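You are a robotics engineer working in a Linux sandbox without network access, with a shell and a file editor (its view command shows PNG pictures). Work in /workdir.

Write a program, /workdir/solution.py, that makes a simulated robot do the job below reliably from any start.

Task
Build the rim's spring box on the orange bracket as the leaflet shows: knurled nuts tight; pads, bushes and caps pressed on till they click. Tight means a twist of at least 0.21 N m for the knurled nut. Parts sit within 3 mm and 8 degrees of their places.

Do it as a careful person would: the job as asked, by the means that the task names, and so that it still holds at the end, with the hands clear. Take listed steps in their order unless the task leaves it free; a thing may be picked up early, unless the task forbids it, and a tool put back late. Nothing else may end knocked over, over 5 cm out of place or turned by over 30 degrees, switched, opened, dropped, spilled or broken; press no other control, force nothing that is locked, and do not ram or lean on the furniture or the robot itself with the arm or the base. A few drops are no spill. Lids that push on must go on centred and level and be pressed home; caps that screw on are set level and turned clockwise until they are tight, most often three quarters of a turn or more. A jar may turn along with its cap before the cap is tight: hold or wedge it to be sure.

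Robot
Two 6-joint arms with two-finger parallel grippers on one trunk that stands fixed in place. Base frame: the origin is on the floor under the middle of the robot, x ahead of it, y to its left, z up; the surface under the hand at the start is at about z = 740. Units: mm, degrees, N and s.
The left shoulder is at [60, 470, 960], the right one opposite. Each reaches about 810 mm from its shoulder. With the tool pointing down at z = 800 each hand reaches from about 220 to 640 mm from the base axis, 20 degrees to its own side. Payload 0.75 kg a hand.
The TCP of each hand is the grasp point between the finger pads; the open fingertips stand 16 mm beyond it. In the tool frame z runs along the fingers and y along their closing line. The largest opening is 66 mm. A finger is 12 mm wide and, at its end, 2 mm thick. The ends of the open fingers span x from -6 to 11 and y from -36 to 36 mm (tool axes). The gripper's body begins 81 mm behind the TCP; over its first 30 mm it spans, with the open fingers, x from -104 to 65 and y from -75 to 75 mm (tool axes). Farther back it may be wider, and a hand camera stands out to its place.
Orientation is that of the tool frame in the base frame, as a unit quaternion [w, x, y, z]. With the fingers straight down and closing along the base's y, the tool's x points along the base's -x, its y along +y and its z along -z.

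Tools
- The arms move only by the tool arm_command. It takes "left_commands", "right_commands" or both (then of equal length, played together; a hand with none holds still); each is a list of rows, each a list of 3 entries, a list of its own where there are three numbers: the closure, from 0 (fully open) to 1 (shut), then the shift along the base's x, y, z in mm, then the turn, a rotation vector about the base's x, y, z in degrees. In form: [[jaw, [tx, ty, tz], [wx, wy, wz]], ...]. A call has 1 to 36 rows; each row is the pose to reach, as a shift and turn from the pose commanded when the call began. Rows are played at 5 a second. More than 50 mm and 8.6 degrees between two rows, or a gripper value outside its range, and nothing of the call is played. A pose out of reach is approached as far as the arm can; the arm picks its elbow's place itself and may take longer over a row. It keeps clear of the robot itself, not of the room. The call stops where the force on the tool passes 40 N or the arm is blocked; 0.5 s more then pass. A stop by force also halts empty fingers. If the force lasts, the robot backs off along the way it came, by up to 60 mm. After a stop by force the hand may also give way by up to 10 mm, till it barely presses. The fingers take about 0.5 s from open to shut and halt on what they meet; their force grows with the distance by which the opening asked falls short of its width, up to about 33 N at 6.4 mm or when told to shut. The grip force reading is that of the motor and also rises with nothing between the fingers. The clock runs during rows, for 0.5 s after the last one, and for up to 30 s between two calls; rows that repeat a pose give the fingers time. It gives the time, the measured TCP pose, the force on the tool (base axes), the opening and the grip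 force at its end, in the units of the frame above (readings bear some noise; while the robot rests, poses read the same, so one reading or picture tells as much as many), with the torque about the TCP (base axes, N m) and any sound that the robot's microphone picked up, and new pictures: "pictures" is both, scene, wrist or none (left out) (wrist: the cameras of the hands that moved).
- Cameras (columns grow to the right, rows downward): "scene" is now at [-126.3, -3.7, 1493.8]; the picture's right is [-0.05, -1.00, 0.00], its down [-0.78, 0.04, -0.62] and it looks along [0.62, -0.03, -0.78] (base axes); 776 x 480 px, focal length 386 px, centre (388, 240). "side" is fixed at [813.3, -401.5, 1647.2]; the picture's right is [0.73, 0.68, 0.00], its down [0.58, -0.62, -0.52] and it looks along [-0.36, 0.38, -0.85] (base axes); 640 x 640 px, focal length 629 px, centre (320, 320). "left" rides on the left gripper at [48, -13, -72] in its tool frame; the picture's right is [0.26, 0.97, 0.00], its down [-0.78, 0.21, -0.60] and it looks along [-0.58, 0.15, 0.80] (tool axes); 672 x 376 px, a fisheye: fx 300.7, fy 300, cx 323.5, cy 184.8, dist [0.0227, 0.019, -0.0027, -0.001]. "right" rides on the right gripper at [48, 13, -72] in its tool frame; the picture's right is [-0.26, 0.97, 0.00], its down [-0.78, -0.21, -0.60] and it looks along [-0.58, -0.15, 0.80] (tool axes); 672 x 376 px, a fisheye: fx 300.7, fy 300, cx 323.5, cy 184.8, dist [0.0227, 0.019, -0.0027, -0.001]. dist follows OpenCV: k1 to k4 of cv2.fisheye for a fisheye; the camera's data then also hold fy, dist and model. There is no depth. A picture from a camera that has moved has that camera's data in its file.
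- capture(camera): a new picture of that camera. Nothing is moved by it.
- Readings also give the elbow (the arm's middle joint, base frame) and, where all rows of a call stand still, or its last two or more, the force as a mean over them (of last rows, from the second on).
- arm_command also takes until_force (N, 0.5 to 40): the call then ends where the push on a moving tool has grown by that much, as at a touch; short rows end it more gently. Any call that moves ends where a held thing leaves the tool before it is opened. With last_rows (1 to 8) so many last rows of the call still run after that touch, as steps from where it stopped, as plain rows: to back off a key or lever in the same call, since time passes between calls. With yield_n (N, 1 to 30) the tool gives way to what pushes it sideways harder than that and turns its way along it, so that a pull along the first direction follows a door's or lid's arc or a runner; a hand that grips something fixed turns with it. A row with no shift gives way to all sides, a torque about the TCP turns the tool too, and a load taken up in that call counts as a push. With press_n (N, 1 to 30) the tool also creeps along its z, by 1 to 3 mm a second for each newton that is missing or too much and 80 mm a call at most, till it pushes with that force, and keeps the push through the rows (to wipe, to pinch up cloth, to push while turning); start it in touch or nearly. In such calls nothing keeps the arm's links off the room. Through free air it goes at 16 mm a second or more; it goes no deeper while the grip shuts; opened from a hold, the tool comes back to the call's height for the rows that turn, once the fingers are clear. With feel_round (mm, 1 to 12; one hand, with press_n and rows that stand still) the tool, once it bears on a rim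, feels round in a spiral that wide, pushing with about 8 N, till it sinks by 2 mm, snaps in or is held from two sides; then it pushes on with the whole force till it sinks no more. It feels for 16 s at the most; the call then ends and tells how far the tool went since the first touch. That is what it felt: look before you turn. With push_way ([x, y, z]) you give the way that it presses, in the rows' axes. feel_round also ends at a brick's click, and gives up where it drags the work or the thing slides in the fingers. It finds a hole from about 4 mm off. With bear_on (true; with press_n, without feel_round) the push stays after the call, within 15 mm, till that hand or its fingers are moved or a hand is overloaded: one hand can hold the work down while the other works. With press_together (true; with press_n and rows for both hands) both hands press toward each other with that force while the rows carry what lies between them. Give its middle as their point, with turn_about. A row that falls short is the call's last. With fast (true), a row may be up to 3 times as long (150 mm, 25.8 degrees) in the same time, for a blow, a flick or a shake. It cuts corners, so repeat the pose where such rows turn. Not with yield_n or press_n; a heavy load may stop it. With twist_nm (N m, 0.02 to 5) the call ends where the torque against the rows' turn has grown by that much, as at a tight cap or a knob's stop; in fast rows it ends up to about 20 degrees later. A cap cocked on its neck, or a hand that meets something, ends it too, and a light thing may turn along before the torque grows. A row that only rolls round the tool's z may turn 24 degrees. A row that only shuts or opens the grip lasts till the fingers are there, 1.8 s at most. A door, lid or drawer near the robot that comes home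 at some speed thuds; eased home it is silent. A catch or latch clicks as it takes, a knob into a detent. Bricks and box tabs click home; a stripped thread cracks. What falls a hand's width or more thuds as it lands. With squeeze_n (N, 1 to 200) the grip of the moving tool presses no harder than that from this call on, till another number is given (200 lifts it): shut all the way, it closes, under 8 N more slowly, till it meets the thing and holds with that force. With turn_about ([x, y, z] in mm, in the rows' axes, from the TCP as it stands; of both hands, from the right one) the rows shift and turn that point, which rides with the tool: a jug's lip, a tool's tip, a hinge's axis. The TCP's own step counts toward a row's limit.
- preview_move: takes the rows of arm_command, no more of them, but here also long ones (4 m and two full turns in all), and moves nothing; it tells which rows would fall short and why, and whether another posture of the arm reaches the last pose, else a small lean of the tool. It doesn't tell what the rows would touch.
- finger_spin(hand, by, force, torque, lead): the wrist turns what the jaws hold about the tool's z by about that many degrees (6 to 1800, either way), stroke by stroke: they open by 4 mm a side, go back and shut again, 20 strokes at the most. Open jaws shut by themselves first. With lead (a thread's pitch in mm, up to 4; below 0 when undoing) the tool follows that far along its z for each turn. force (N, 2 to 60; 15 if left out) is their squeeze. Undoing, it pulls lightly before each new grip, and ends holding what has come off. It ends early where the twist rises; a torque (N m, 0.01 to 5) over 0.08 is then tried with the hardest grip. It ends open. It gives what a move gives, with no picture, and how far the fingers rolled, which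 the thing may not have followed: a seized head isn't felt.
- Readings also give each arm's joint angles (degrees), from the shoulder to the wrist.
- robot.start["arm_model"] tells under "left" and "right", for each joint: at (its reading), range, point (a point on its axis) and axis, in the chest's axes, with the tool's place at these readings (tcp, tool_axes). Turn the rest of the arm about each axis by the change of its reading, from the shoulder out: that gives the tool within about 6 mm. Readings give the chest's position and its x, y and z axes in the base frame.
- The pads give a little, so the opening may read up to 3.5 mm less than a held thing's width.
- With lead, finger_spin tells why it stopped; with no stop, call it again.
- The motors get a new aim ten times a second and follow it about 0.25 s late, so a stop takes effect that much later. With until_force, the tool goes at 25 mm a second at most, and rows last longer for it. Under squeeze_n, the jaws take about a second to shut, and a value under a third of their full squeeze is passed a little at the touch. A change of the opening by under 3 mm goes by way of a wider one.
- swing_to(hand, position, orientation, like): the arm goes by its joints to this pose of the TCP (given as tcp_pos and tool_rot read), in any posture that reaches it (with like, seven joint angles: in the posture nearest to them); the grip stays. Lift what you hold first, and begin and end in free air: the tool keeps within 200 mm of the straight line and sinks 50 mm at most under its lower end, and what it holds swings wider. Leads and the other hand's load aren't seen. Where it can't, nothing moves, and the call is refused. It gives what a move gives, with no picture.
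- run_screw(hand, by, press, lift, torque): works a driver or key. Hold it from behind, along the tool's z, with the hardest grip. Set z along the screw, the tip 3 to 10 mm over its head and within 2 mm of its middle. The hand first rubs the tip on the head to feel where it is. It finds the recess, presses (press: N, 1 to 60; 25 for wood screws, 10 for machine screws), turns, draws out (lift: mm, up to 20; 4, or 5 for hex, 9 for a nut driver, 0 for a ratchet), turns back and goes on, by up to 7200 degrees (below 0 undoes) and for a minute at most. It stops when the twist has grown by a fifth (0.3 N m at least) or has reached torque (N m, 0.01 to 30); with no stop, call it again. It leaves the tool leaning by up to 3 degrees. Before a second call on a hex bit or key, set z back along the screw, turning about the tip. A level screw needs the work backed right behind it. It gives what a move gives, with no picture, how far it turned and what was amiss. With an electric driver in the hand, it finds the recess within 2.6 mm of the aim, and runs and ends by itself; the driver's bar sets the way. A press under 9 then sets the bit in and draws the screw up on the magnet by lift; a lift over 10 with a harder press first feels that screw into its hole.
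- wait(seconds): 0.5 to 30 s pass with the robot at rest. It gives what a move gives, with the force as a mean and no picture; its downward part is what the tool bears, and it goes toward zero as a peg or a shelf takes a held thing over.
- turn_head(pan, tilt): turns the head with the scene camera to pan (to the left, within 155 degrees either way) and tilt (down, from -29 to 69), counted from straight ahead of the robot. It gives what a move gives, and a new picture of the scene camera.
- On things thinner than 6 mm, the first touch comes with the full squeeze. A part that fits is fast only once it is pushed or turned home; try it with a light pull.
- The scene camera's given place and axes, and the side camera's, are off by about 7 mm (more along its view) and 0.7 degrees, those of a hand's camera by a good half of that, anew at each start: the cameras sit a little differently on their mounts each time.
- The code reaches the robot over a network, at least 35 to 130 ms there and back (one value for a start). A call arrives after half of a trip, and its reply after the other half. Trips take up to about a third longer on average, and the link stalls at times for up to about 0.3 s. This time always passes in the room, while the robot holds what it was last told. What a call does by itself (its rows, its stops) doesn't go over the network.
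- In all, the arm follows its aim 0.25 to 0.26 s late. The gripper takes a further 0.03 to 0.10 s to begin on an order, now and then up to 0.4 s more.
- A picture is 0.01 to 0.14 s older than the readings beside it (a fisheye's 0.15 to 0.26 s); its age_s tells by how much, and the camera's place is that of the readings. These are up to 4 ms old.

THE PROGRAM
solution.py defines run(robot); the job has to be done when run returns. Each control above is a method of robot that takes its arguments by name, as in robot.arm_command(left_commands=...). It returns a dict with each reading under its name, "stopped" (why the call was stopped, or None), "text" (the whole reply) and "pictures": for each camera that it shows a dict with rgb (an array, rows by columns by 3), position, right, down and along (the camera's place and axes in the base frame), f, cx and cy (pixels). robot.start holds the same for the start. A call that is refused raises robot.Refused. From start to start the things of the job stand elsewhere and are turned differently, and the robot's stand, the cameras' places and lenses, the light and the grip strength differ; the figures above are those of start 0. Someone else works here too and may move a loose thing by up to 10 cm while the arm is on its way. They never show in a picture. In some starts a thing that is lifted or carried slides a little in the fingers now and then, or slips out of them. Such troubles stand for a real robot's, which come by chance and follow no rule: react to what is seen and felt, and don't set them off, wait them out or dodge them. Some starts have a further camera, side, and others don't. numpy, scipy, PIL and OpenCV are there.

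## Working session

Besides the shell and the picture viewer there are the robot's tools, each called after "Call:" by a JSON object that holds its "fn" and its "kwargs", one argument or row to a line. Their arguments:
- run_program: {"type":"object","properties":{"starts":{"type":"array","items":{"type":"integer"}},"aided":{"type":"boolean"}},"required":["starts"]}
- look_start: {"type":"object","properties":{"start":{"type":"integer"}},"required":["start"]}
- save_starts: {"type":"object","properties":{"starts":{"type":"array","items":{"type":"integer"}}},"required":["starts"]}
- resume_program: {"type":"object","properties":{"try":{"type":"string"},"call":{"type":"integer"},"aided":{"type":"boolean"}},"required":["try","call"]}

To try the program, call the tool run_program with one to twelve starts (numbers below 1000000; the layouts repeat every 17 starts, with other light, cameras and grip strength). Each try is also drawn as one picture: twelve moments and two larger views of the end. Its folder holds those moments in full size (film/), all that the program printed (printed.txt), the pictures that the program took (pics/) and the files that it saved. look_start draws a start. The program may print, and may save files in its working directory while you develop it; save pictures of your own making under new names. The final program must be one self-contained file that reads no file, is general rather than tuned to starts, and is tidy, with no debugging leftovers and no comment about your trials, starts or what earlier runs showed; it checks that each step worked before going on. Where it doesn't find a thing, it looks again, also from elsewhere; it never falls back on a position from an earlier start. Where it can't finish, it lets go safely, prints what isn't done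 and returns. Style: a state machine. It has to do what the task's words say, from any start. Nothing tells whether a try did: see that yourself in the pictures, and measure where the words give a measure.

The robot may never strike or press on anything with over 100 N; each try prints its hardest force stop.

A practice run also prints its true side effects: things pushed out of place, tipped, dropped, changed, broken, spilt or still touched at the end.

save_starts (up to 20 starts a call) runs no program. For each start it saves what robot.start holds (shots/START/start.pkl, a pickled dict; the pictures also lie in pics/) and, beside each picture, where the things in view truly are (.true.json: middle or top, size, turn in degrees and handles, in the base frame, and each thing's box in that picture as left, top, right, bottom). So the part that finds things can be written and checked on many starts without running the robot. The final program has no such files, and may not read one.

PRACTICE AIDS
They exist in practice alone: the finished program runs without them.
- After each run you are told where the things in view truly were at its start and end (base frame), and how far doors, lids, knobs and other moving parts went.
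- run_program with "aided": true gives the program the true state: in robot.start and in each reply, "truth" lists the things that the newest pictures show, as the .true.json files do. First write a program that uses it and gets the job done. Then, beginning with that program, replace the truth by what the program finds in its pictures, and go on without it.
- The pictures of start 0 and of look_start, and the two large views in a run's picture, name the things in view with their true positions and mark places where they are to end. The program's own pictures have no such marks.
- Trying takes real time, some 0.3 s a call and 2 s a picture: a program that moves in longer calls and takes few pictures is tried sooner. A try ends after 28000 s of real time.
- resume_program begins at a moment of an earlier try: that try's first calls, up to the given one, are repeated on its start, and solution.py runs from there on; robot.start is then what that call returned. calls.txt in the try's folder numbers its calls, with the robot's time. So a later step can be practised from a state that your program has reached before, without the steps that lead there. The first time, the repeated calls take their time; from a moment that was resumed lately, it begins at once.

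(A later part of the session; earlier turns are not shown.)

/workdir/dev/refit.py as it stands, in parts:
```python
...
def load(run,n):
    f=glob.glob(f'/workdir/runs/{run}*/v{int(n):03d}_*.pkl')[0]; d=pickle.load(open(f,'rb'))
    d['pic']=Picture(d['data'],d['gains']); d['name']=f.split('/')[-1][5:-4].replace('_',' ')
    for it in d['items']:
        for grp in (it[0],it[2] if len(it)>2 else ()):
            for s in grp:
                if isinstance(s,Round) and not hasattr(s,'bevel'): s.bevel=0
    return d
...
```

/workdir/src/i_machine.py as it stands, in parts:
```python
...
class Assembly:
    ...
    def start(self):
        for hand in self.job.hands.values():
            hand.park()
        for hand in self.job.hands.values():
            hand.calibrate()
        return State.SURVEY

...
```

```bash
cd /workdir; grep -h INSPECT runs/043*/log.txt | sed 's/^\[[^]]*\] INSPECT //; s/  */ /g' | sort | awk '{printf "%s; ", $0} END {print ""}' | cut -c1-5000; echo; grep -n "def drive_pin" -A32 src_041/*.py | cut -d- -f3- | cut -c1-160
```

```text
bush [ 0. -0. -0.2 -0.2 0.1 0. ] 0.94; bush [ 0.1 -0.1 -0.2 -0.5 0.2 0. ] 0.94; bush [ 0.3 -0.1 -0.4 -0.3 0.2 0. ] 0.93; bush [ 0.3 -0.1 -0.4 -0.6 -0.1 0. ] 0.92; bush [ 0.3 0.1 -0.6 -0.2 0.5 0. ] 0.95; bush [ 0.4 0.1 -0.5 -0.3 0.3 -0. ] 0.99; bush [ 0.5 0. -0.7 -0.2 0.5 0. ] 0.94; bush [ 0.5 0. -0.8 -0.6 0.2 -0. ] 0.92; bush [ 0.5 0.1 -1. -0.1 0.6 0. ] 0.88; bush [-0. 0.1 -0.2 -0.1 0.5 -0. ] 0.95; bush [-0. 0.1 -0.3 -0.2 0.5 -0. ] 0.93; bush [-0.1 0. 0. -0. 0.5 0. ] 0.91; bush [-0.1 0.1 -0.1 0.1 0.4 -0. ] 0.93; bush [-0.1 0.1 -0.1 0.2 0.7 0. ] 0.93; bush [-0.2 -0. 0.2 0.1 0.5 -0. ] 0.91; bush [-0.2 -0.1 0.7 -0.4 0. -0. ] 0.91; bush [-0.2 0. 0.1 0. 0.5 0. ] 0.96; bush [-0.2 0.1 0.2 0.2 0.8 -0. ] 0.95; cup [ 0.1 0.5 0.6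 0.1 -0.1 0. ] 0.76; cup [ 0.3 0.1 0.5 -0. 0.1 -0. ] 0.65; cup [ 0.3 0.3 1. 0.2 0.1 -0. ] 0.73; cup [-0.2 -0.2 0.4 0.1 0. 0. ] 0.71; keeper [ 0.5 0.5 -1.2 -0.1 0.2 -0. ] 0.81; keeper [ 1. 0.5 4.8 -0.1 0.6 -0. ] 0.61; keeper [ 1.2 0.7 3. -0.4 0.7 -0. ] 0.78; keeper [ 1.3 -1.4 6.9 0.9 0.9 -0. ] 0.55; nut [ 0.6 -0.1 4.2 -0.6 -2.1 -0. ] 0.51; pad [ 0. -0. -0.4 -0.1 0.2 -0. ] 1.0; pad [ 0. -0. -0.4 0. 0.3 0. ] 0.97; pad [ 0. 0. -0.2 -0.2 0.2 -0. ] 1.0; pad [ 0.1 0. -0.4 -0.1 0.3 -0. ] 0.92; pad [ 0.1 0.1 -0.6 -0.1 0.2 0. ] 1.0; pad [ 0.2 0. -0.6 -0.2 0.3 -0. ] 0.97; pad [ 0.3 -0. -0.9 -0.2 0.3 -0. ] 0.99; pad [ 0.3 0.1 -0.7 -0.1 0.3 0. ] 0.89; pad [ 0.3 0.1 -0.7 -0.3 0.3 0. ] 0.9; pad [ 0.4 0.1 -0.9 -0.1 0.4 0. ] 0.85; pad [-0. 0. -0.3 -0.1 0.3 -0. ] 1.0; pad [-0. 0.1 -0.3 0.1 0.3 0. ] 0.96; pad [-0.1 -0. -0.1 -0.3 0.2 -0. ] 1.0; pad [-0.1 -0. -0.2 0. 0.2 -0. ] 1.0; pad [-0.2 -0. -0.1 -0.2 0.1 -0. ] 1.0; pad [-0.2 0.1 -0.2 -0.1 0.2 0. ] 1.0; pad [-0.2 0.1 0. 0.1 0.3 0. ] 0.97; pad [-0.3 -0.1 -0.6 0.1 0.2 -0. ] 0.99; pin [ 0.2 -0.5 -1.6 0.3 0.4 0. ] 0.7; pin [ 0.3 -0.4 -5. 0.1 0.1 0. ] 0.28; pin [ 0.3 -0.5 -1.5 0.1 0.3 -0. ] 0.71; pin [ 0.3 0.1 -1.5 -0.1 0.8 -0. ] 0.71; pin [ 0.3 0.2 -3.9 -0. 0.1 -0. ] 0.33; pin [ 0.4 0.2 -5.6 -0. 0.2 -0. ] 0.3; pin cap [-0.2 0.2 -1.5 0.1 1. 0. ] 1.0; pin cap [-0.3 0.8 -3.8 0.1 1.1 -0. ] 0.96; rocker [ 0. 0.6 -0.3 0.6 -0.1 0.1] 1.0; rocker [ 0.1 -0.3 -0.4 0.5 -0.3 0. ] 0.96; rocker [ 0.2 0.7 -0.5 0.4 -0.2 0.1] 0.96; rocker [-0. 0.8 0.1 0.5 -0.1 -0.5] 1.0; rocker [-0.1 -0. 0.2 0.6 -0. 0.3] 0.98; rocker [-0.1 -0.9 0.2 0.6 -0. 0.5] 0.95; rocker [-0.2 -1. 0.6 0.8 0.2 0.4] 0.98; spring [-0.1 -0.1 -0.8 -0.3 0.7 0. ] 0.73; spring [-0.2 -0.6 0.3 0.8 0.3 -0. ] 0.67; spring [-0.4 -0.3 -0.6 1.5 -1.1 -0. ] 0.69; spring [-0.6 -0.5 0.4 -0.1 -1.3 0. ] 0.64;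 washer [ 0. 0. -0.8 0.2 0.6 0. ] 0.92; washer [ 0.8 -0.5 2.5 0.4 1.2 0. ] 0.91; washer [-0.4 0.2 4.8 0.3 0.1 0. ] 0.99; washer [-0.9 0.1 1.2 0.1 0.1 -0. ] 0.82; 
```

```bash
cd /workdir; W=170 ./L 043_start3 "FETCH nut" "play|  part|sight|settle" | head -70
```

```text
592 ==== FETCH nut
594 roll -89 q [56.9 34.4 62.6 2.5 82.9 -90.8] [-0.03, 0.02, 0.0] [-2.2, -4.1, -2.6] 33.1
595 roll 160 q [58. 34.3 63.5 -0.6 82. 70.6] [0.19, -0.02, 0.03] [-3.5, -5.0, -2.2] 33.1
596 roll 20 q [58. 34.4 62.7 -0.6 82.8 90.5] [0.11, -0.15, 0.0] [-4.2, -6.9, -2.2] 33.1
596 true up [-3.1 -0.1] [-0.05, -1.53] [0.4 -0.5 0.7 -1.5 -0.2 1.]
597 roll -1 q [58. 34.3 62.2 -0.6 83.3 90.3] [0.09, -0.11, 0.03] [-5.1, -7.9, -1.8] 33.1
598 roll -160 q [58. 34.5 62.1 -0.6 83.2 -69.6] [0.12, -0.1, -0.02] [-5.3, -7.8, -1.4] 33.1
599 roll -20 q [58. 34.6 61.9 -0.5 83.1 -89.9] [-0.03, -0.02, 0.02] [-2.6, -4.3, -1.0] 33.1
599 true up [0.1 -0.2] [0.05, -0.05] [0.4 -0.5 0.7 -1.4 -0.3 1.]
600 roll 89 q [58. 34.6 61.8 -0.6 83.1 -1.5] [0.05, -0.01, 0.05] [-1.0, -2.0, 0.1] 33.1
600 hold nut tool [0. 0. 54.] [3]
602 part nut [-0. -0.1 -0. -0. 0. -0.] share 0.93 102 v309_nut
604 part nut [0.1 -0. -0. -0. 0. -0.] share 0.96 106 v311_nut
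607 gap 26.8 22.9
607 off [-0.1 0.1 -0.1]
608 off [0. 0.1 -0.3]
608 part nut [-0.6 0.1 0.3 -0. 0.1 -0.] share 0.79 80 v313_nut
608 in hand nut [-0.6 0.1 0.3 -0. 0.1 -0.] 0.79
609 ==== FIT nut
609 place [0. -0.1 60.] 2
611 part nut [-0.8 -0.1 0.8 -0. 1.7 0.] share 0.65 66 v315_nut
611 part nut [-2.2 -0.2 -4. -0. -0.4 0.] share 0.3 33 v316_nut
611 part nut [-5.7 -0. -2.3 -0. -0.1 0.] share 0.22 23 v317_nut
611 in hand nut [-1.1 -0.1 1. -0. 1.7 0.] 0.65
615 part nut [-0.1 -0.1 0. -0. 0. 0.] share 0.69 71 v319_nut
615 part nut [-3.2 -0.1 -0.1 -0. -0. 0.] share 0.19 20 v320_nut
615 in hand nut [-0.1 -0.1 0. -0. 0. 0.] 0.69
615 line up 0.5 8.5 [1.1 -0.9 0.]
616 dip [-0.6 -0.3 22.5] [-3.2, -5.2, 2.9]
617 push 5 5.1 [-0.5 -0. 20.7] [1.2 0.2 -0.] [-1.1, -2.2, 5.1]
617 ==== FIX nut
618 feed 8.0 [0.7 0.1 10.8] [0.1 -0.5 -0.3] [1.6, 3.9, 3.3]
619 push 4 3.1 [0.3 0. 6.3] [-0. -0.3 -0.2] [0.3, 0.5, 3.1]
620 push 4 9.8 [0.4 0. 6.2] [-0.2 -0.3 -0.2] [3.3, 6.7, 9.8]
621 roll 148 q [61. 46.2 58.2 0.8 73. 149.2] [0.04, 0.03, 0.09] [4.5, 9.5, 5.1] 26.6
625 roll -160 q [61. 46.2 58.6 0.9 72.8 -10.7] [-0.01, 0.0, 0.02] [2.6, 6.0, -1.8] 44.5
626 roll -139 q [61. 46.1 58.4 0.7 73.1 -149.9] [-0.13, 0.03, 0.03] [-0.4, 0.3, -0.7] 44.5
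629 nut gap 26.4 [20.7 27.7 87.3]
630 roll 160 q [60.8 46. 59.2 0.6 73. 9.7] [-0.19, 0.04, 0.03] [2.9, 3.0, -0.8] 26.4
631 roll 140 q [60.7 45.9 59.5 0.7 73.4 149.2] [-0.19, -0.1, 0.03] [1.8, 2.0, 2.0] 26.4
634 roll -160 q [60.7 45.8 59.6 0.8 72.8 -10.3] [0.09, -0.01, -0.01] [0.0, 0.5, -1.6] 43.6
635 roll -140 q [60.8 45.8 59.4 0.7 72.8 -150.2] [0.01, 0.01, -0.01] [2.3, 4.7, -1.7] 43.6
637 nut gap 26.7 [19.1 26.8 88.]
638 roll 160 q [60.6 45.7 59.7 0.7 73.3 9.2] [-0.22, -0.05, 0.07] [6.4, 10.9, 0.0] 26.7
639 roll 140 q [60.5 45.5 60.2 0.7 74.2 149.6] [-0.24, 0.21, 0.01] [1.2, 3.8, 3.8] 26.7
642 roll -160 q [60.7 45.4 59.4 0.7 74.6 -9.6] [0.01, 0.1, -0.04] [-0.5, -1.8, -0.9] 44.6
643 roll -140 q [60.7 45.4 59.5 0.8 73.7 -149.8] [-0.09, -0.03, -0.01] [2.2, 5.5, 0.3] 44.6
647 nut gap 26.4 [20.3 27.1 89.]
648 roll 160 q [60.3 44.8 61.2 1.5 72.6 9.3] [0.11, -0.2, 0.03] [0.9, 1.6, -0.7] 26.4
649 roll 140 q [60.2 44.8 61.3 1.6 73.4 149.5] [0.08, -0.22, 0.08] [-4.6, -5.0, -0.5] 26.4
652 roll -160 q [60.2 44.9 61.1 1.5 73.1 -9.6] [-0.07, 0.11, 0.0] [3.2, 5.0, 0.1] 44.5
653 roll -140 q [60.2 44.7 61.3 1.5 73. -149.7] [-0.03, 0.04, 0.0] [0.4, 1.2, -0.4] 44.5
654 nut gap 26.2 [22.7 28.3 89.7]
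655 roll 160 q [60.3 44.8 61.2 1.4 73.4 9.3] [-0.21, -0.09, 0.05] [0.3, -0.2, 0.7] 26.2
656 roll 140 q [60.3 44.9 61.2 1.6 73. 149.6] [0.06, -0.05, 0.01] [-1.0, -2.9, -0.1] 26.2
659 roll -160 q [60.3 44.8 61.1 1.6 73.1 -9.7] [0.09, -0.02, -0.05] [-1.6, -2.8, -1.4] 44.5
660 roll -140 q [60.3 44.8 60.9 1.7 73.4 -149.7] [-0.09, 0.08, -0.04] [0.1, 2.4, -0.5] 44.5
661 nut gap 26.4 [22.6 28.7 90.5]
662 roll 160 q [60.3 44.7 61.3 1.6 73.4 9.5] [-0.29, 0.0, 0.06] [1.4, 4.4, 3.0] 26.4
663 roll 140 q [60.3 44.6 61.5 1.7 72.8 149.3] [-0.15, -0.07, 0.06] [1.0, 2.8, -0.3] 26.4
666 roll -160 q [60.3 44.6 61. 1.6 73.5 -10.] [-0.03, 0.05, -0.05] [-1.5, -2.7, -0.1] 44.4
667 roll -140 q [60.3 44.7 60.8 1.5 73.4 -149.6] [-0.06, 0.04, -0.01] [-1.3, -2.4, -1.3] 44.4
670 nut gap 26.5 [21.9 27.4 89.5]
671 roll 160 q [60.4 44.9 61.1 1.3 73.3 10.7] [0.04, -0.16, 0.03] [-1.3, -2.6, -0.3] 26.5
672 roll 139 q [60.4 44.9 61.2 1.4 73.2 149.5] [-0.04, 0.01, 0.03] [-0.5, -1.4, -0.3] 26.5
675 roll -160 q [60.3 45. 60.9 1.6 73.4 -10.] [0.07, -0.07, -0.01] [1.4, 1.9, -1.6] 44.4
676 roll -140 q [60.4 44.8 61.3 1.5 72.8 -149.7] [-0.14, 0.07, 0.0] [3.9, 6.0, -0.4] 44.4
677 nut gap 26.3 [21.4 26.4 89.9]
678 roll 160 q [60.3 44.8 61.3 1.4 72.8 9.5] [-0.03, -0.23, 0.08] [2.1, 3.0, 0.2] 26.3
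679 SAID stopped in row 11 (right hand): the held thing left the tool; the commanded pose is now the measured one
```

```bash
cd /workdir; for s in 3 10; do grep -B1 -E "INSPECT (keeper|washer|nut)" runs/043_start$s/log.txt | sed 's/  */ /g' | cut -c1-130; done; cat dev/show.py; ls runs/043_start3 | head -20; grep -rn "drive_pin" --include=*.py . | head
```

```text
[ 938.2 #501] part keeper [ 0.5 0.5 -1.2 -0.1 0.2 -0. ] share 0.81 58 v260_keeper
[ 938.2 #501] INSPECT keeper [ 0.5 0.5 -1.2 -0.1 0.2 -0. ] 0.81
--
[1008.2 #540] part keeper [ 1.3 -1.4 6.9 0.9 0.9 -0. ] share 0.55 41 v279_keeper
[1008.2 #540] INSPECT keeper [ 1.3 -1.4 6.9 0.9 0.9 -0. ] 0.55
--
[1050.0 #559] part washer [-0.9 0.1 1.2 0.1 0.1 -0. ] share 0.82 54 v291_washer
[1050.0 #559] INSPECT washer [-0.9 0.1 1.2 0.1 0.1 -0. ] 0.82
--
[1106.0 #592] part washer [-0.4 0.2 4.8 0.3 0.1 0. ] share 0.99 67 v307_washer
[1106.0 #592] INSPECT washer [-0.4 0.2 4.8 0.3 0.1 0. ] 0.99
[1008.8 #538] part keeper [ 1. 0.5 4.8 -0.1 0.6 -0. ] share 0.61 42 v275_keeper
[1008.8 #538] INSPECT keeper [ 1. 0.5 4.8 -0.1 0.6 -0. ] 0.61
--
[1071.2 #571] part keeper [ 1.2 0.7 3. -0.4 0.7 -0. ] share 0.78 51 v294_keeper
[1071.2 #571] INSPECT keeper [ 1.2 0.7 3. -0.4 0.7 -0. ] 0.78
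--
[1136.2 #608] part washer [ 0.8 -0.5 2.5 0.4 1.2 0. ] share 0.91 60 v312_washer
[1136.2 #608] INSPECT washer [ 0.8 -0.5 2.5 0.4 1.2 0. ] 0.91
--
[1175.5 #626] part washer [ 0. 0. -0.8 0.2 0.6 0. ] share 0.92 61 v324_washer
[1175.5 #626] INSPECT washer [ 0. 0. -0.8 0.2 0.6 0. ] 0.92
--
[1476.5 #785] part nut [ 0.6 -0.1 4.2 -0.6 -2.1 -0. ] share 0.51 56 v358_nut
[1476.5 #785] INSPECT nut [ 0.6 -0.1 4.2 -0.6 -2.1 -0. ] 0.51
"""show.py rundir cols scale [crop=x0,y0,x1,y1] [raw] ids... -> m.png"""
import sys,glob; sys.path.insert(0,'/workdir/dev')
from viz import *
from e_world import *
run=sorted(glob.glob(f"/workdir/runs/{sys.argv[1]}*"))[0]; cols=int(sys.argv[2]); sc=float(sys.argv[3]); ims=[]; crop=None; raw=False
for a in sys.argv[4:]:
    if a.startswith('crop='): crop=[int(v) for v in a[5:].split(',')]; continue
    if a=='raw': raw=True; continue
    if a=='over': raw=False; continue
    r=run
    if ':' in a: r=sorted(glob.glob("/workdir/runs/"+a.split(":")[0]+"*"))[0]; a=a.split(':')[1]
    f=glob.glob(f'{r}/v{int(a):03d}_*.pkl')[0]; d=pickle.load(open(f,'rb'))
    pic=Picture(d['data'],d['gains']); S=max(sc,1)
    im=overlay(pic,[] if raw else d['items'],S)
    if pic.fisheye: im=im[::-1,::-1]
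    if crop: im=im[int(crop[1]*S):int(crop[3]*S),int(crop[0]*S):int(crop[2]*S)]
    im=np.ascontiguousarray(im)
    if sc<1: im=cv2.resize(im,None,fx=sc,fy=sc,interpolation=cv2.INTER_AREA)
    cv2.putText(im,f.split('/')[-1][:-4],(4,14),0,0.45,(255,255,0),1); ims.append(im)
mont(ims,cols,flip=False)
calls.txt
ck_0.pkl
ck_1.pkl
ck_10.pkl
ck_11.pkl
ck_12.pkl
ck_13.pkl
ck_14.pkl
ck_15.pkl
ck_2.pkl
ck_3.pkl
ck_4.pkl
ck_5.pkl
ck_6.pkl
ck_7.pkl
ck_8.pkl
ck_9.pkl
ck_trouble687.pkl
film
film.png
./runs/027_start0/solution.py:42:    j.drive_pin(j.hands['right'],pin,-64.5)
./runs/029_start0/solution.py:43:    j.drive_pin(j.hands['right'],pin,-64.5)
./runs/028_start0/solution.py:42:    j.drive_pin(j.hands['right'],pin,-64.5)
./runs/030_start0/solution.py:43:    j.drive_pin(j.hands['right'],pin,-64.5)
```

```bash
cd /workdir; python3 dev/show.py 043_start3 4 2 crop=220,90,440,300 raw 260 279 043_start10:275 043_start10:294 over 260 279 043_start10:275 043_start10:294; W=170 ./L 029_start0 "pin" "play|  part|settle" | sed -n 22,60p
```

```text
320 part pin [-0. 0.1 0.2 0. -0.1 -0.1] share 0.6 154 v013_pin
320 part pin [-0. 0.1 0.2 0. -0.1 -0.1] share 0.6 154 v014_pin
320 at [0.2 1.3 0.2 0.4 0.3 -0.6]
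324 sight bracket [-0.9 0.8 -0.3 0.1 -0.1 -0.1] share 0.81 281 v015_bracket
324 part pin [0.1 1.5 0.3 0.8 -0.4 -0.] share 0.95 121 v016_pin
324 INSPECT pin [0.1 1.5 0.3 0.8 -0.4 -0.] 0.95
324 CKPT 10 call 324
324 ==== STEP 10
326 sight bracket [7.9 -2.3 1.3 -0.5 -0.6 -0.6] share 0.84 273 v017_bracket
330 sight bracket [0. -0.9 -0.5 -0. 0. 0.3] share 0.87 242 v018_bracket
330 drive -113.16666666666667 [-45.6 -111.3 31.9] [-2.1, -2.9, 1.8]
332 sight bracket [-0.4 0.7 -0.6 -0.1 0.1 0.1] share 0.92 278 v019_bracket
332 drive -88.83333333333334 [-47.8 -88.5 32.1] [-3.7, -4.0, 1.8]
334 sight bracket [-0.1 -0.1 0.2 -0. 0. -0.1] share 0.89 272 v020_bracket
334 drive -64.5 [-48. -66.9 29.2] [-3.4, -5.7, 2.7]
334 CKPT 11 call 334
```

View /workdir/m.png

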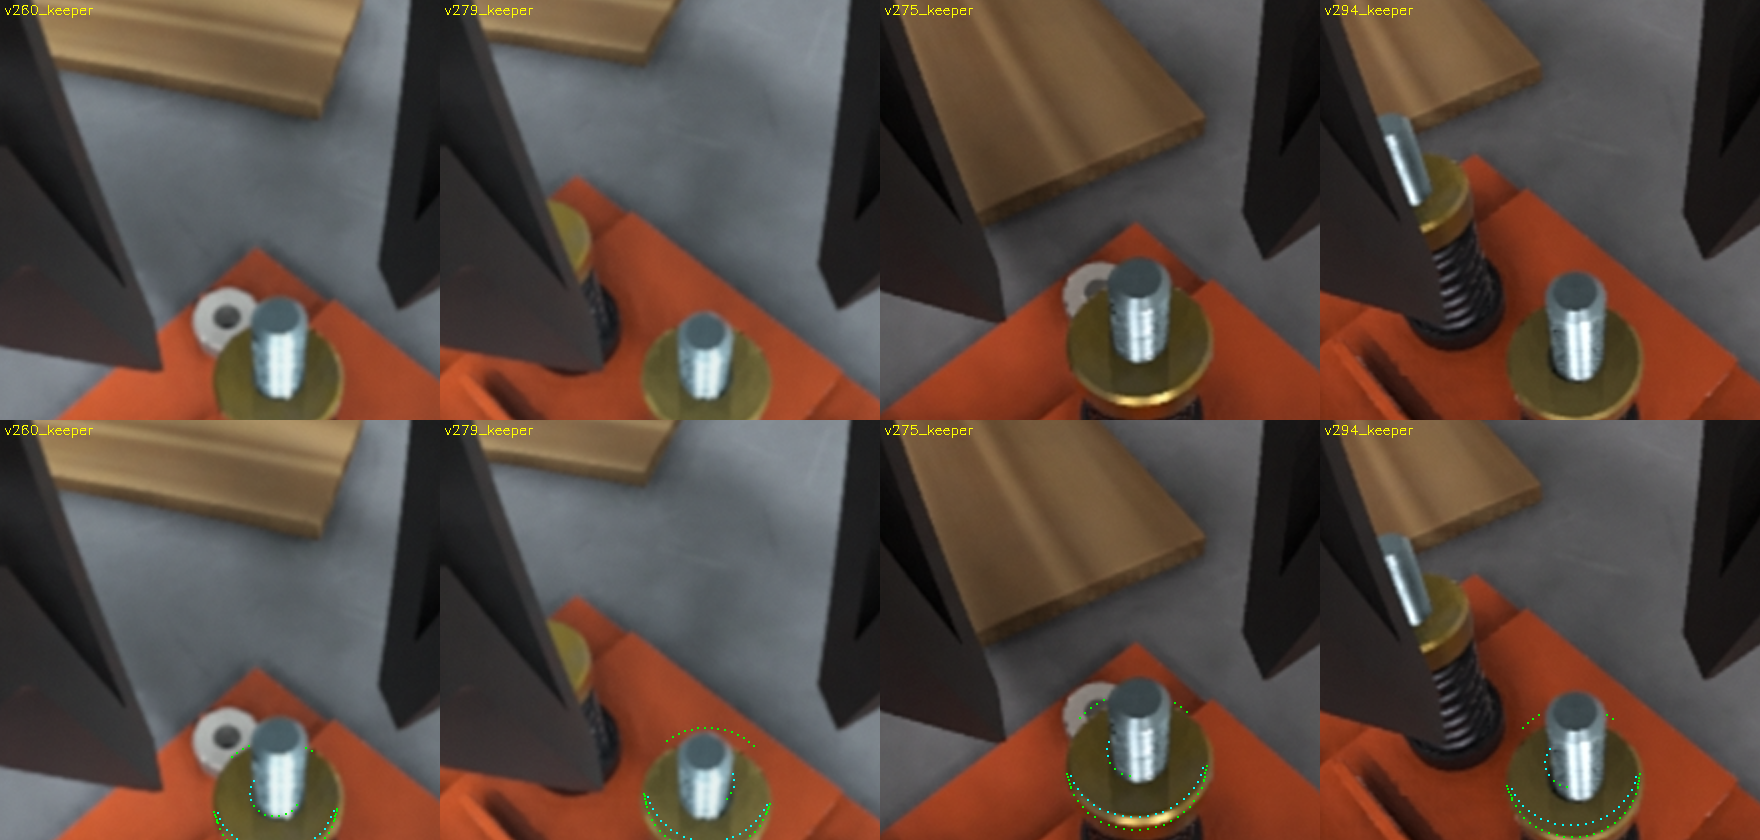

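```bash
cd /workdir; ls runs/03[78]*/*trouble*.pkl runs/03[78]*/*after*.pkl runs/043*/*after*.pkl 2>/dev/null | grep -v ck_ | tr '\n' ' '; cat dev/viz.py; cat dev/lays.py | head -40
```

```text
runs/037_start1/v059_trouble.pkl runs/037_start2/v066_trouble.pkl runs/037_start3/v081_trouble.pkl runs/037_start3/v103_trouble.pkl runs/037_start4/v056_trouble.pkl runs/037_start4/v077_trouble.pkl runs/037_start5/v078_trouble.pkl runs/037_start5/v081_trouble.pkl runs/037_start5/v152_trouble.pkl runs/043_start0/v164_after_left.pkl runs/043_start1/v116_after_left.pkl runs/043_start10/v361_after_right.pkl runs/043_start11/v147_after_left.pkl runs/043_start2/v102_after_left.pkl runs/043_start3/v331_after_right.pkl runs/043_start6/v133_after_left.pkl runs/043_start7/v179_after_left.pkl import sys; sys.path.insert(0,'/workdir/src')
from b_vision import *
import pickle
from PIL import Image
np.set_printoptions(precision=2,suppress=True,linewidth=200)
def overlay(pic,items,sc=2,match=False):
    im=cv2.resize(pic.data['rgb'],None,fx=sc,fy=sc,interpolation=cv2.INTER_CUBIC)
    for it in items:
        solids,pose=it[:2]; hid=it[2] if len(it)>2 else ()
        e=Edges(pic,solids,pose,hid,1.5)
        if not len(e.points): continue
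        px,n=e.in_picture(pic,pose)
        for p,b in zip(px,e.bold):
            q=np.round((p+.5)*sc-.5).astype(int); im[q[1],q[0]:q[0]+1]=(0,255,0) if b else (0,255,255)
            if sc>=2: im[q[1]:q[1]+2,q[0]:q[0]+2]=(0,255,0) if b else (0,255,255)
    return im
def mont(ims,cols,name='/workdir/m.png',flip=True):
    if flip: ims=[i[::-1,::-1] for i in ims]
    h=max(i.shape[0] for i in ims);w=max(i.shape[1] for i in ims)
    W=np.zeros((h*((len(ims)+cols-1)//cols),w*cols,3),np.uint8)
    for k,i in enumerate(ims): W[(k//cols)*h:(k//cols)*h+i.shape[0],(k%cols)*w:(k%cols)*w+i.shape[1]]=i
    Image.fromarray(W).save(name)
def Tq(st,h):
    q=st[h+'_tool_rot']; return frame(st[h+'_tcp_pos'],Rotation.from_quat([q[1],q[2],q[3],q[0]]).as_matrix())
import sys,json,glob; sys.path.insert(0,'/workdir/src')
from f_plans import *
def truth_places(s):
    th={}
    for f in glob.glob(f'/workdir/shots/{s}/pics/*.true.json'):
        for t in json.load(open(f))['things']: th[(t['name'],tuple(t['centre']))]=t
    by=lambda n:[t for k,t in th.items() if k[0]==n]
    P={}
    b=by('rim bracket')[0]; P['bracket']=standing(*b['centre'][:2],b['yaw']+90)
    b=by('rocker plate')[0]; P['rocker']=standing(*b['centre'][:2],b['yaw']+90)@frame((-5,0,0))
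    c=by('spring cup'); P['left tray']=standing(*np.mean([t['centre'][:2] for t in c],0),c[0]['yaw']+90)@frame((-26,0,0))
    c=by('spring keeper'); P['right tray']=standing(*np.mean([t['centre'][:2] for t in c],0),c[0]['yaw']+90)@frame((-53.3,50,0))
    b=by('hinge pin')[0]; P['rack']=standing(*b['centre'][:2],b['yaw'])
    return P
def world(s):
    w=object.__new__(World); w.places=truth_places(s); w.rocker_fitted=False
    w.parts=[Part(name, kind.tray, slot) for name, kind in KINDS.items() for slot in kind.slots]
    return w
```

```bash
cd /workdir; python3 dev/show.py 037_start1 3 0.85 raw 59 037_start2:66 037_start3:81 037_start3:103 037_start4:56 037_start4:77 037_start5:78 037_start5:81 037_start5:152 038:80 043_start10:361 043_start10:363 2>&1 | tail -1; ls runs/043_start10/v36*
```

```text
IndexError: list index out of range
runs/043_start10/v360_trouble_right.pkl
runs/043_start10/v361_after_right.pkl
runs/043_start10/v362_end.pkl
```

View /workdir/m.png

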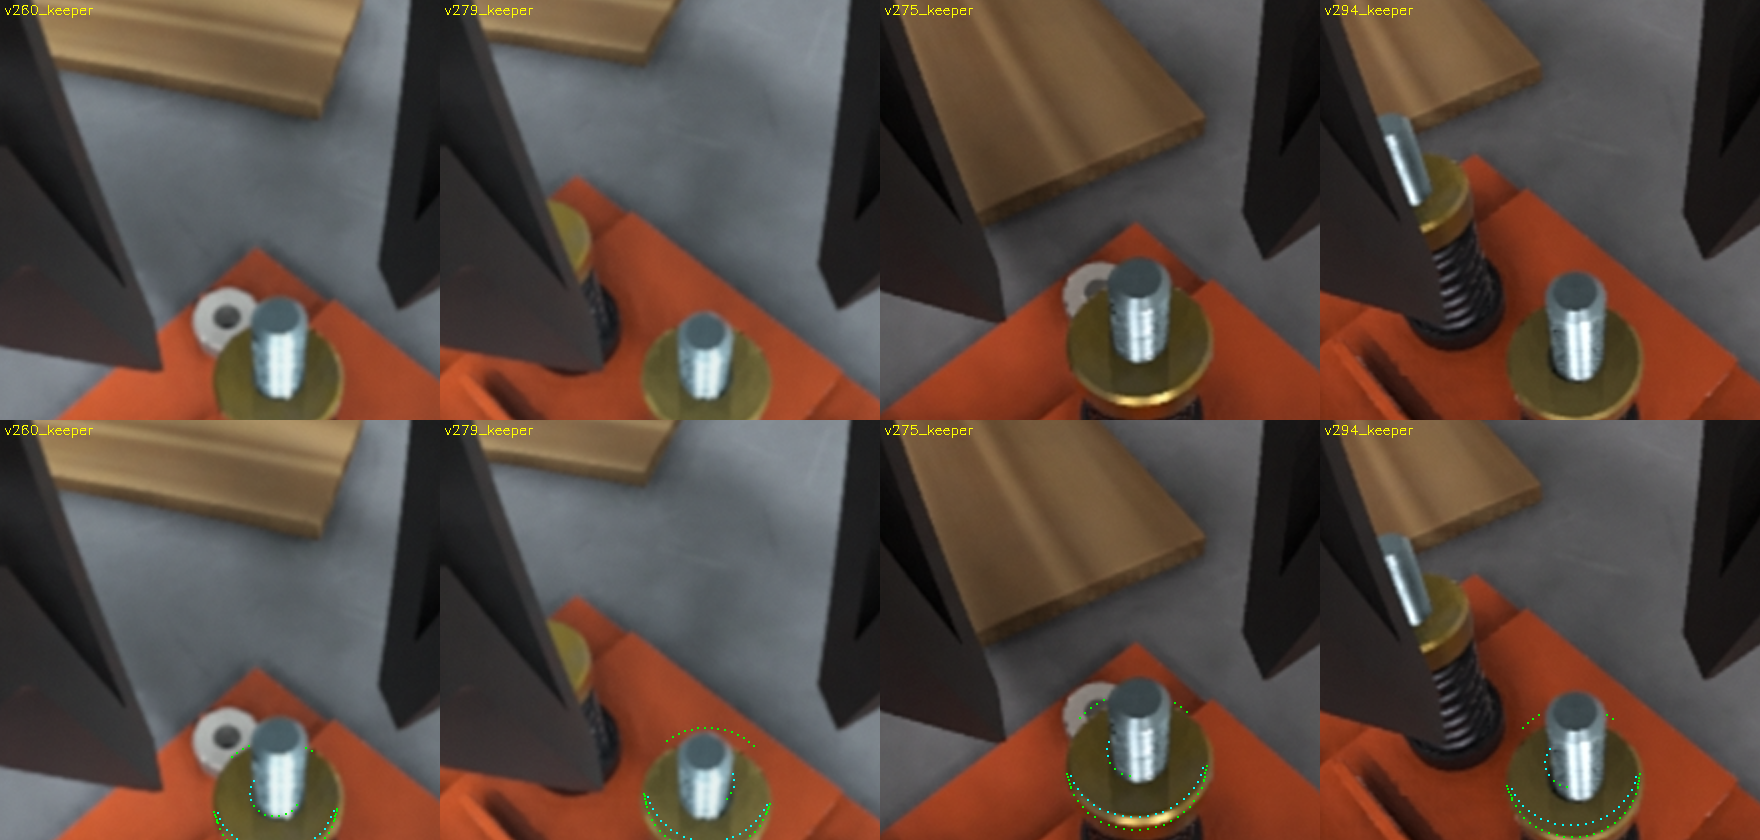

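```bash
cd /workdir; python3 dev/show.py 037_start1 3 0.8 raw 59 037_start2:66 037_start3:81 037_start3:103 037_start4:56 037_start4:77 037_start5:78 037_start5:81 037_start5:152 038:80 043_start10:361 043_start10:362 2>&1 | tail -1; W=170 ./L 043_start10 "FIX nut" "play|  part|sight|settle|roll|TORQUE" | tail -22
```

```text
728 nut gap 26.3 [21.8 27.5 89.4]
738 nut gap 26.3 [22.5 28.4 91.]
746 nut gap 26.7 [22.8 27.4 83.2]
759 nut gap 26.4 [22.9 27.5 87.8]
760 SAID stopped in row 9 (right hand): the torque grew by the amount asked; the commanded pose is now the measured one
768 nut gap 26.0 [21.1 26.7 87.5]
783 ==== CHECK nut
785 part nut [0.6 -0.1 4.2 -0.6 -2.1 -0.] share 0.51 56 v358_nut
785 INSPECT nut [0.6 -0.1 4.2 -0.6 -2.1 -0.] 0.51
785 ==== NEXT nut
785 CKPT 16 call 785
785 ==== FETCH nut
789 true up [-3.5 6.7] [1.33, -1.73] [0.1 1.3 -2.2 -1.4 2.6 0.3]
791 SAID right hand out of reach, approached as far as the arm can: row 7 (row 7: the arm is stretched; short by 3.0 mm and 20.0 degrees)
792 true up [0.4 -3.2] [0.56, -0.19] [0.1 0.2 -0.2 -1.2 1. 0.2]
795 true up [0.1 -4.1] [-0.77, 0.02] [0.1 -1.1 2.4 -1.2 -1. 0.3]
796 hold nut tool [0. 0. 18.] [0]
797 SAID right hand out of reach, approached as far as the arm can: row 4 (row 4: the arm is stretched; short by 2.0 mm and 3.0 degrees)
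797 TROUBLE the right arm was stopped: out of reach
797 ==== RECOVER nut
799 CKPT trouble799 call 799
799 ==== FINISH nut
```

View /workdir/m.png

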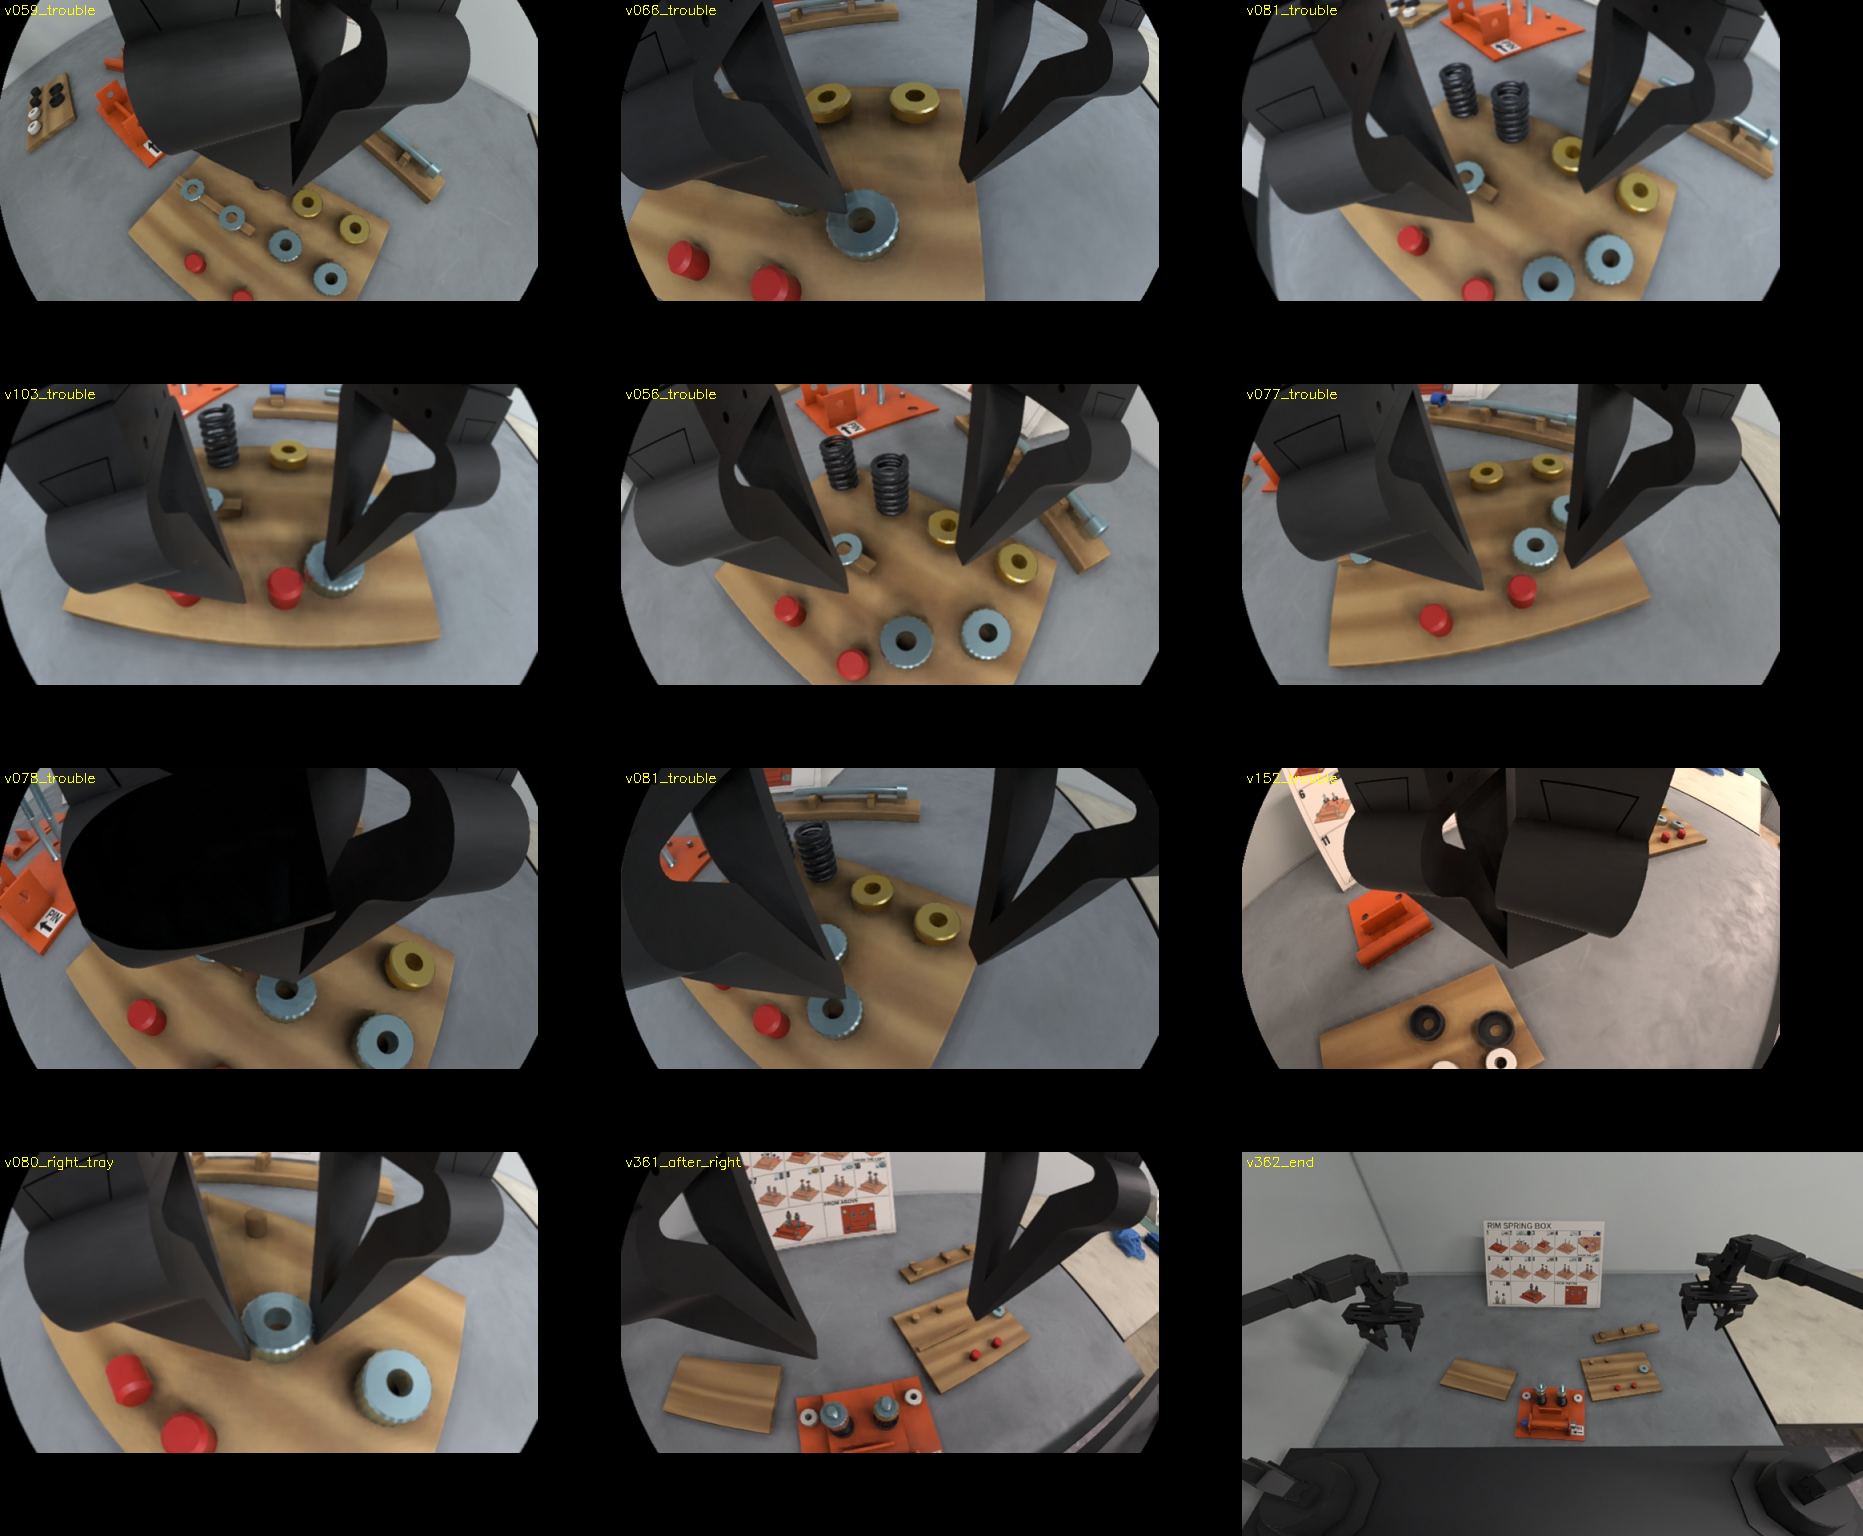

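```bash
cd /workdir; cp -r src src_043; W=200 ./L 043_start3 "held thing left" "  part" | head -16; python3 - <<'E'
import pickle,numpy as np
s=pickle.load(open('shots/0/start.pkl','rb'))
m=s['arm_model']['right']
print(m['range']); print(np.round(m['point'],1).tolist()); print(m['at'])
E
grep -h "robot's body" runs/043_start9/log.txt | head -2 | cut -c1-400; cat runs/043_start10/printed.txt | tail -5; ls runs/043_start10 | grep -v "^v\|^ck"
```

```text
679 SAID stopped in row 11 (right hand): the held thing left the tool; the commanded pose is now the measured one
679 roll 140 q [60.8 44.8 60.9 2. 72.9 149.7] [0.11, -0.04, -0.02] [-3.3, -5.3, -1.1] 0.0
680 play 3 cmd [60.8 44.8 60.9 2. 72.9 149.7] q [60.8 44.8 61. 2. 72.3 149.7] sag [0. -1.7 2.2 0.1 -2.4 0.1] 550 [2.2, 4.4, 1.9]
681 sight bracket [-3.5 -11.2 -0.2 -0.3 0.1 -1.1] share 0.74 465 v328_bracket
682 roll -160 q [61.5 47. 56.6 3.1 78.8 -9.3] [-0.01, 0.12, -0.23] [-8.2, -9.1, 1.0] 43.7
683 roll -10 q [61.5 47.1 56.4 2.8 79. -19.1] [0.05, 0.05, -0.2] [-10.2, -13.0, 1.1] 43.4
683 settle [-12. 15.6 5.3] 19.7 5.3 tilt 2.7
684 play 11 cmd [60.1 42.9 66.6 1.1 70.1 -20.2] q [60.1 44.7 61.7 1.3 75.5 -20.2] sag [0. -1.7 2.2 0.1 -2.4 0.1] 548 [-0.9, 0.4, 1.2]
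684 settle [-0.3 -1. 1.] 1.1 1.0 tilt 1.6
685 play 5 cmd [60.1 42.9 66.6 1.1 70.1 -20.2] q [60. 44.9 61.6 1.3 75.6 -20.2] sag [0.1 -2.5 3.7 0. -4.3 0.] 548 [-1.7, -5.0, 1.5]
685 nut gap 0.0 [21.9 26.2 87.5]
685 TROUBLE the nut is not on its stud
685 ==== RECOVER nut
687 CKPT trouble687 call 687
687 ==== FINISH nut
688 play 3 cmd [22.2 -8.5 111.1 0.4 77. 21.9] q [23.2 -8.6 109.5 -0.1 77.9 22.9] sag [-0.9 0.1 1.6 0.4 -1. -1.] 397 [-1.6, 1.4, 0.4]
[[-175.0, 175.0], [-104.0, 70.0], [0.0, 0.0], [2.0, 178.0], [-175.0, 175.0], [-105.0, 126.0], [-175.0, 175.0]]
[[60.0, -470.0, -48.1], [60.0, -470.0, 0.0], [60.0, -470.0, 0.0], [169.0, -319.8, 243.2], [286.3, -158.2, 253.1], [344.9, -77.3, 258.0], [343.9, -78.7, 153.3]]
[54.03, 26.12, 0.0, 61.04, 0.03, 93.81, 53.69]
[ 461.3 #253] SAID right hand out of reach, approached as far as the arm can: row 4 (row 4: the arm would meet the robot's body; short by 6.0 mm and 0.0 degrees)
[ 469.4 #260] SAID right hand out of reach, approached as far as the arm can: row 2 (row 2: the arm would meet the robot's body; short by 3.0 mm and 1.0 degrees)
Not done: nut
Not done: thread cap
Not done: thread cap
calls.txt
film
film.png
log.txt
pics
printed.txt
solution.py
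```

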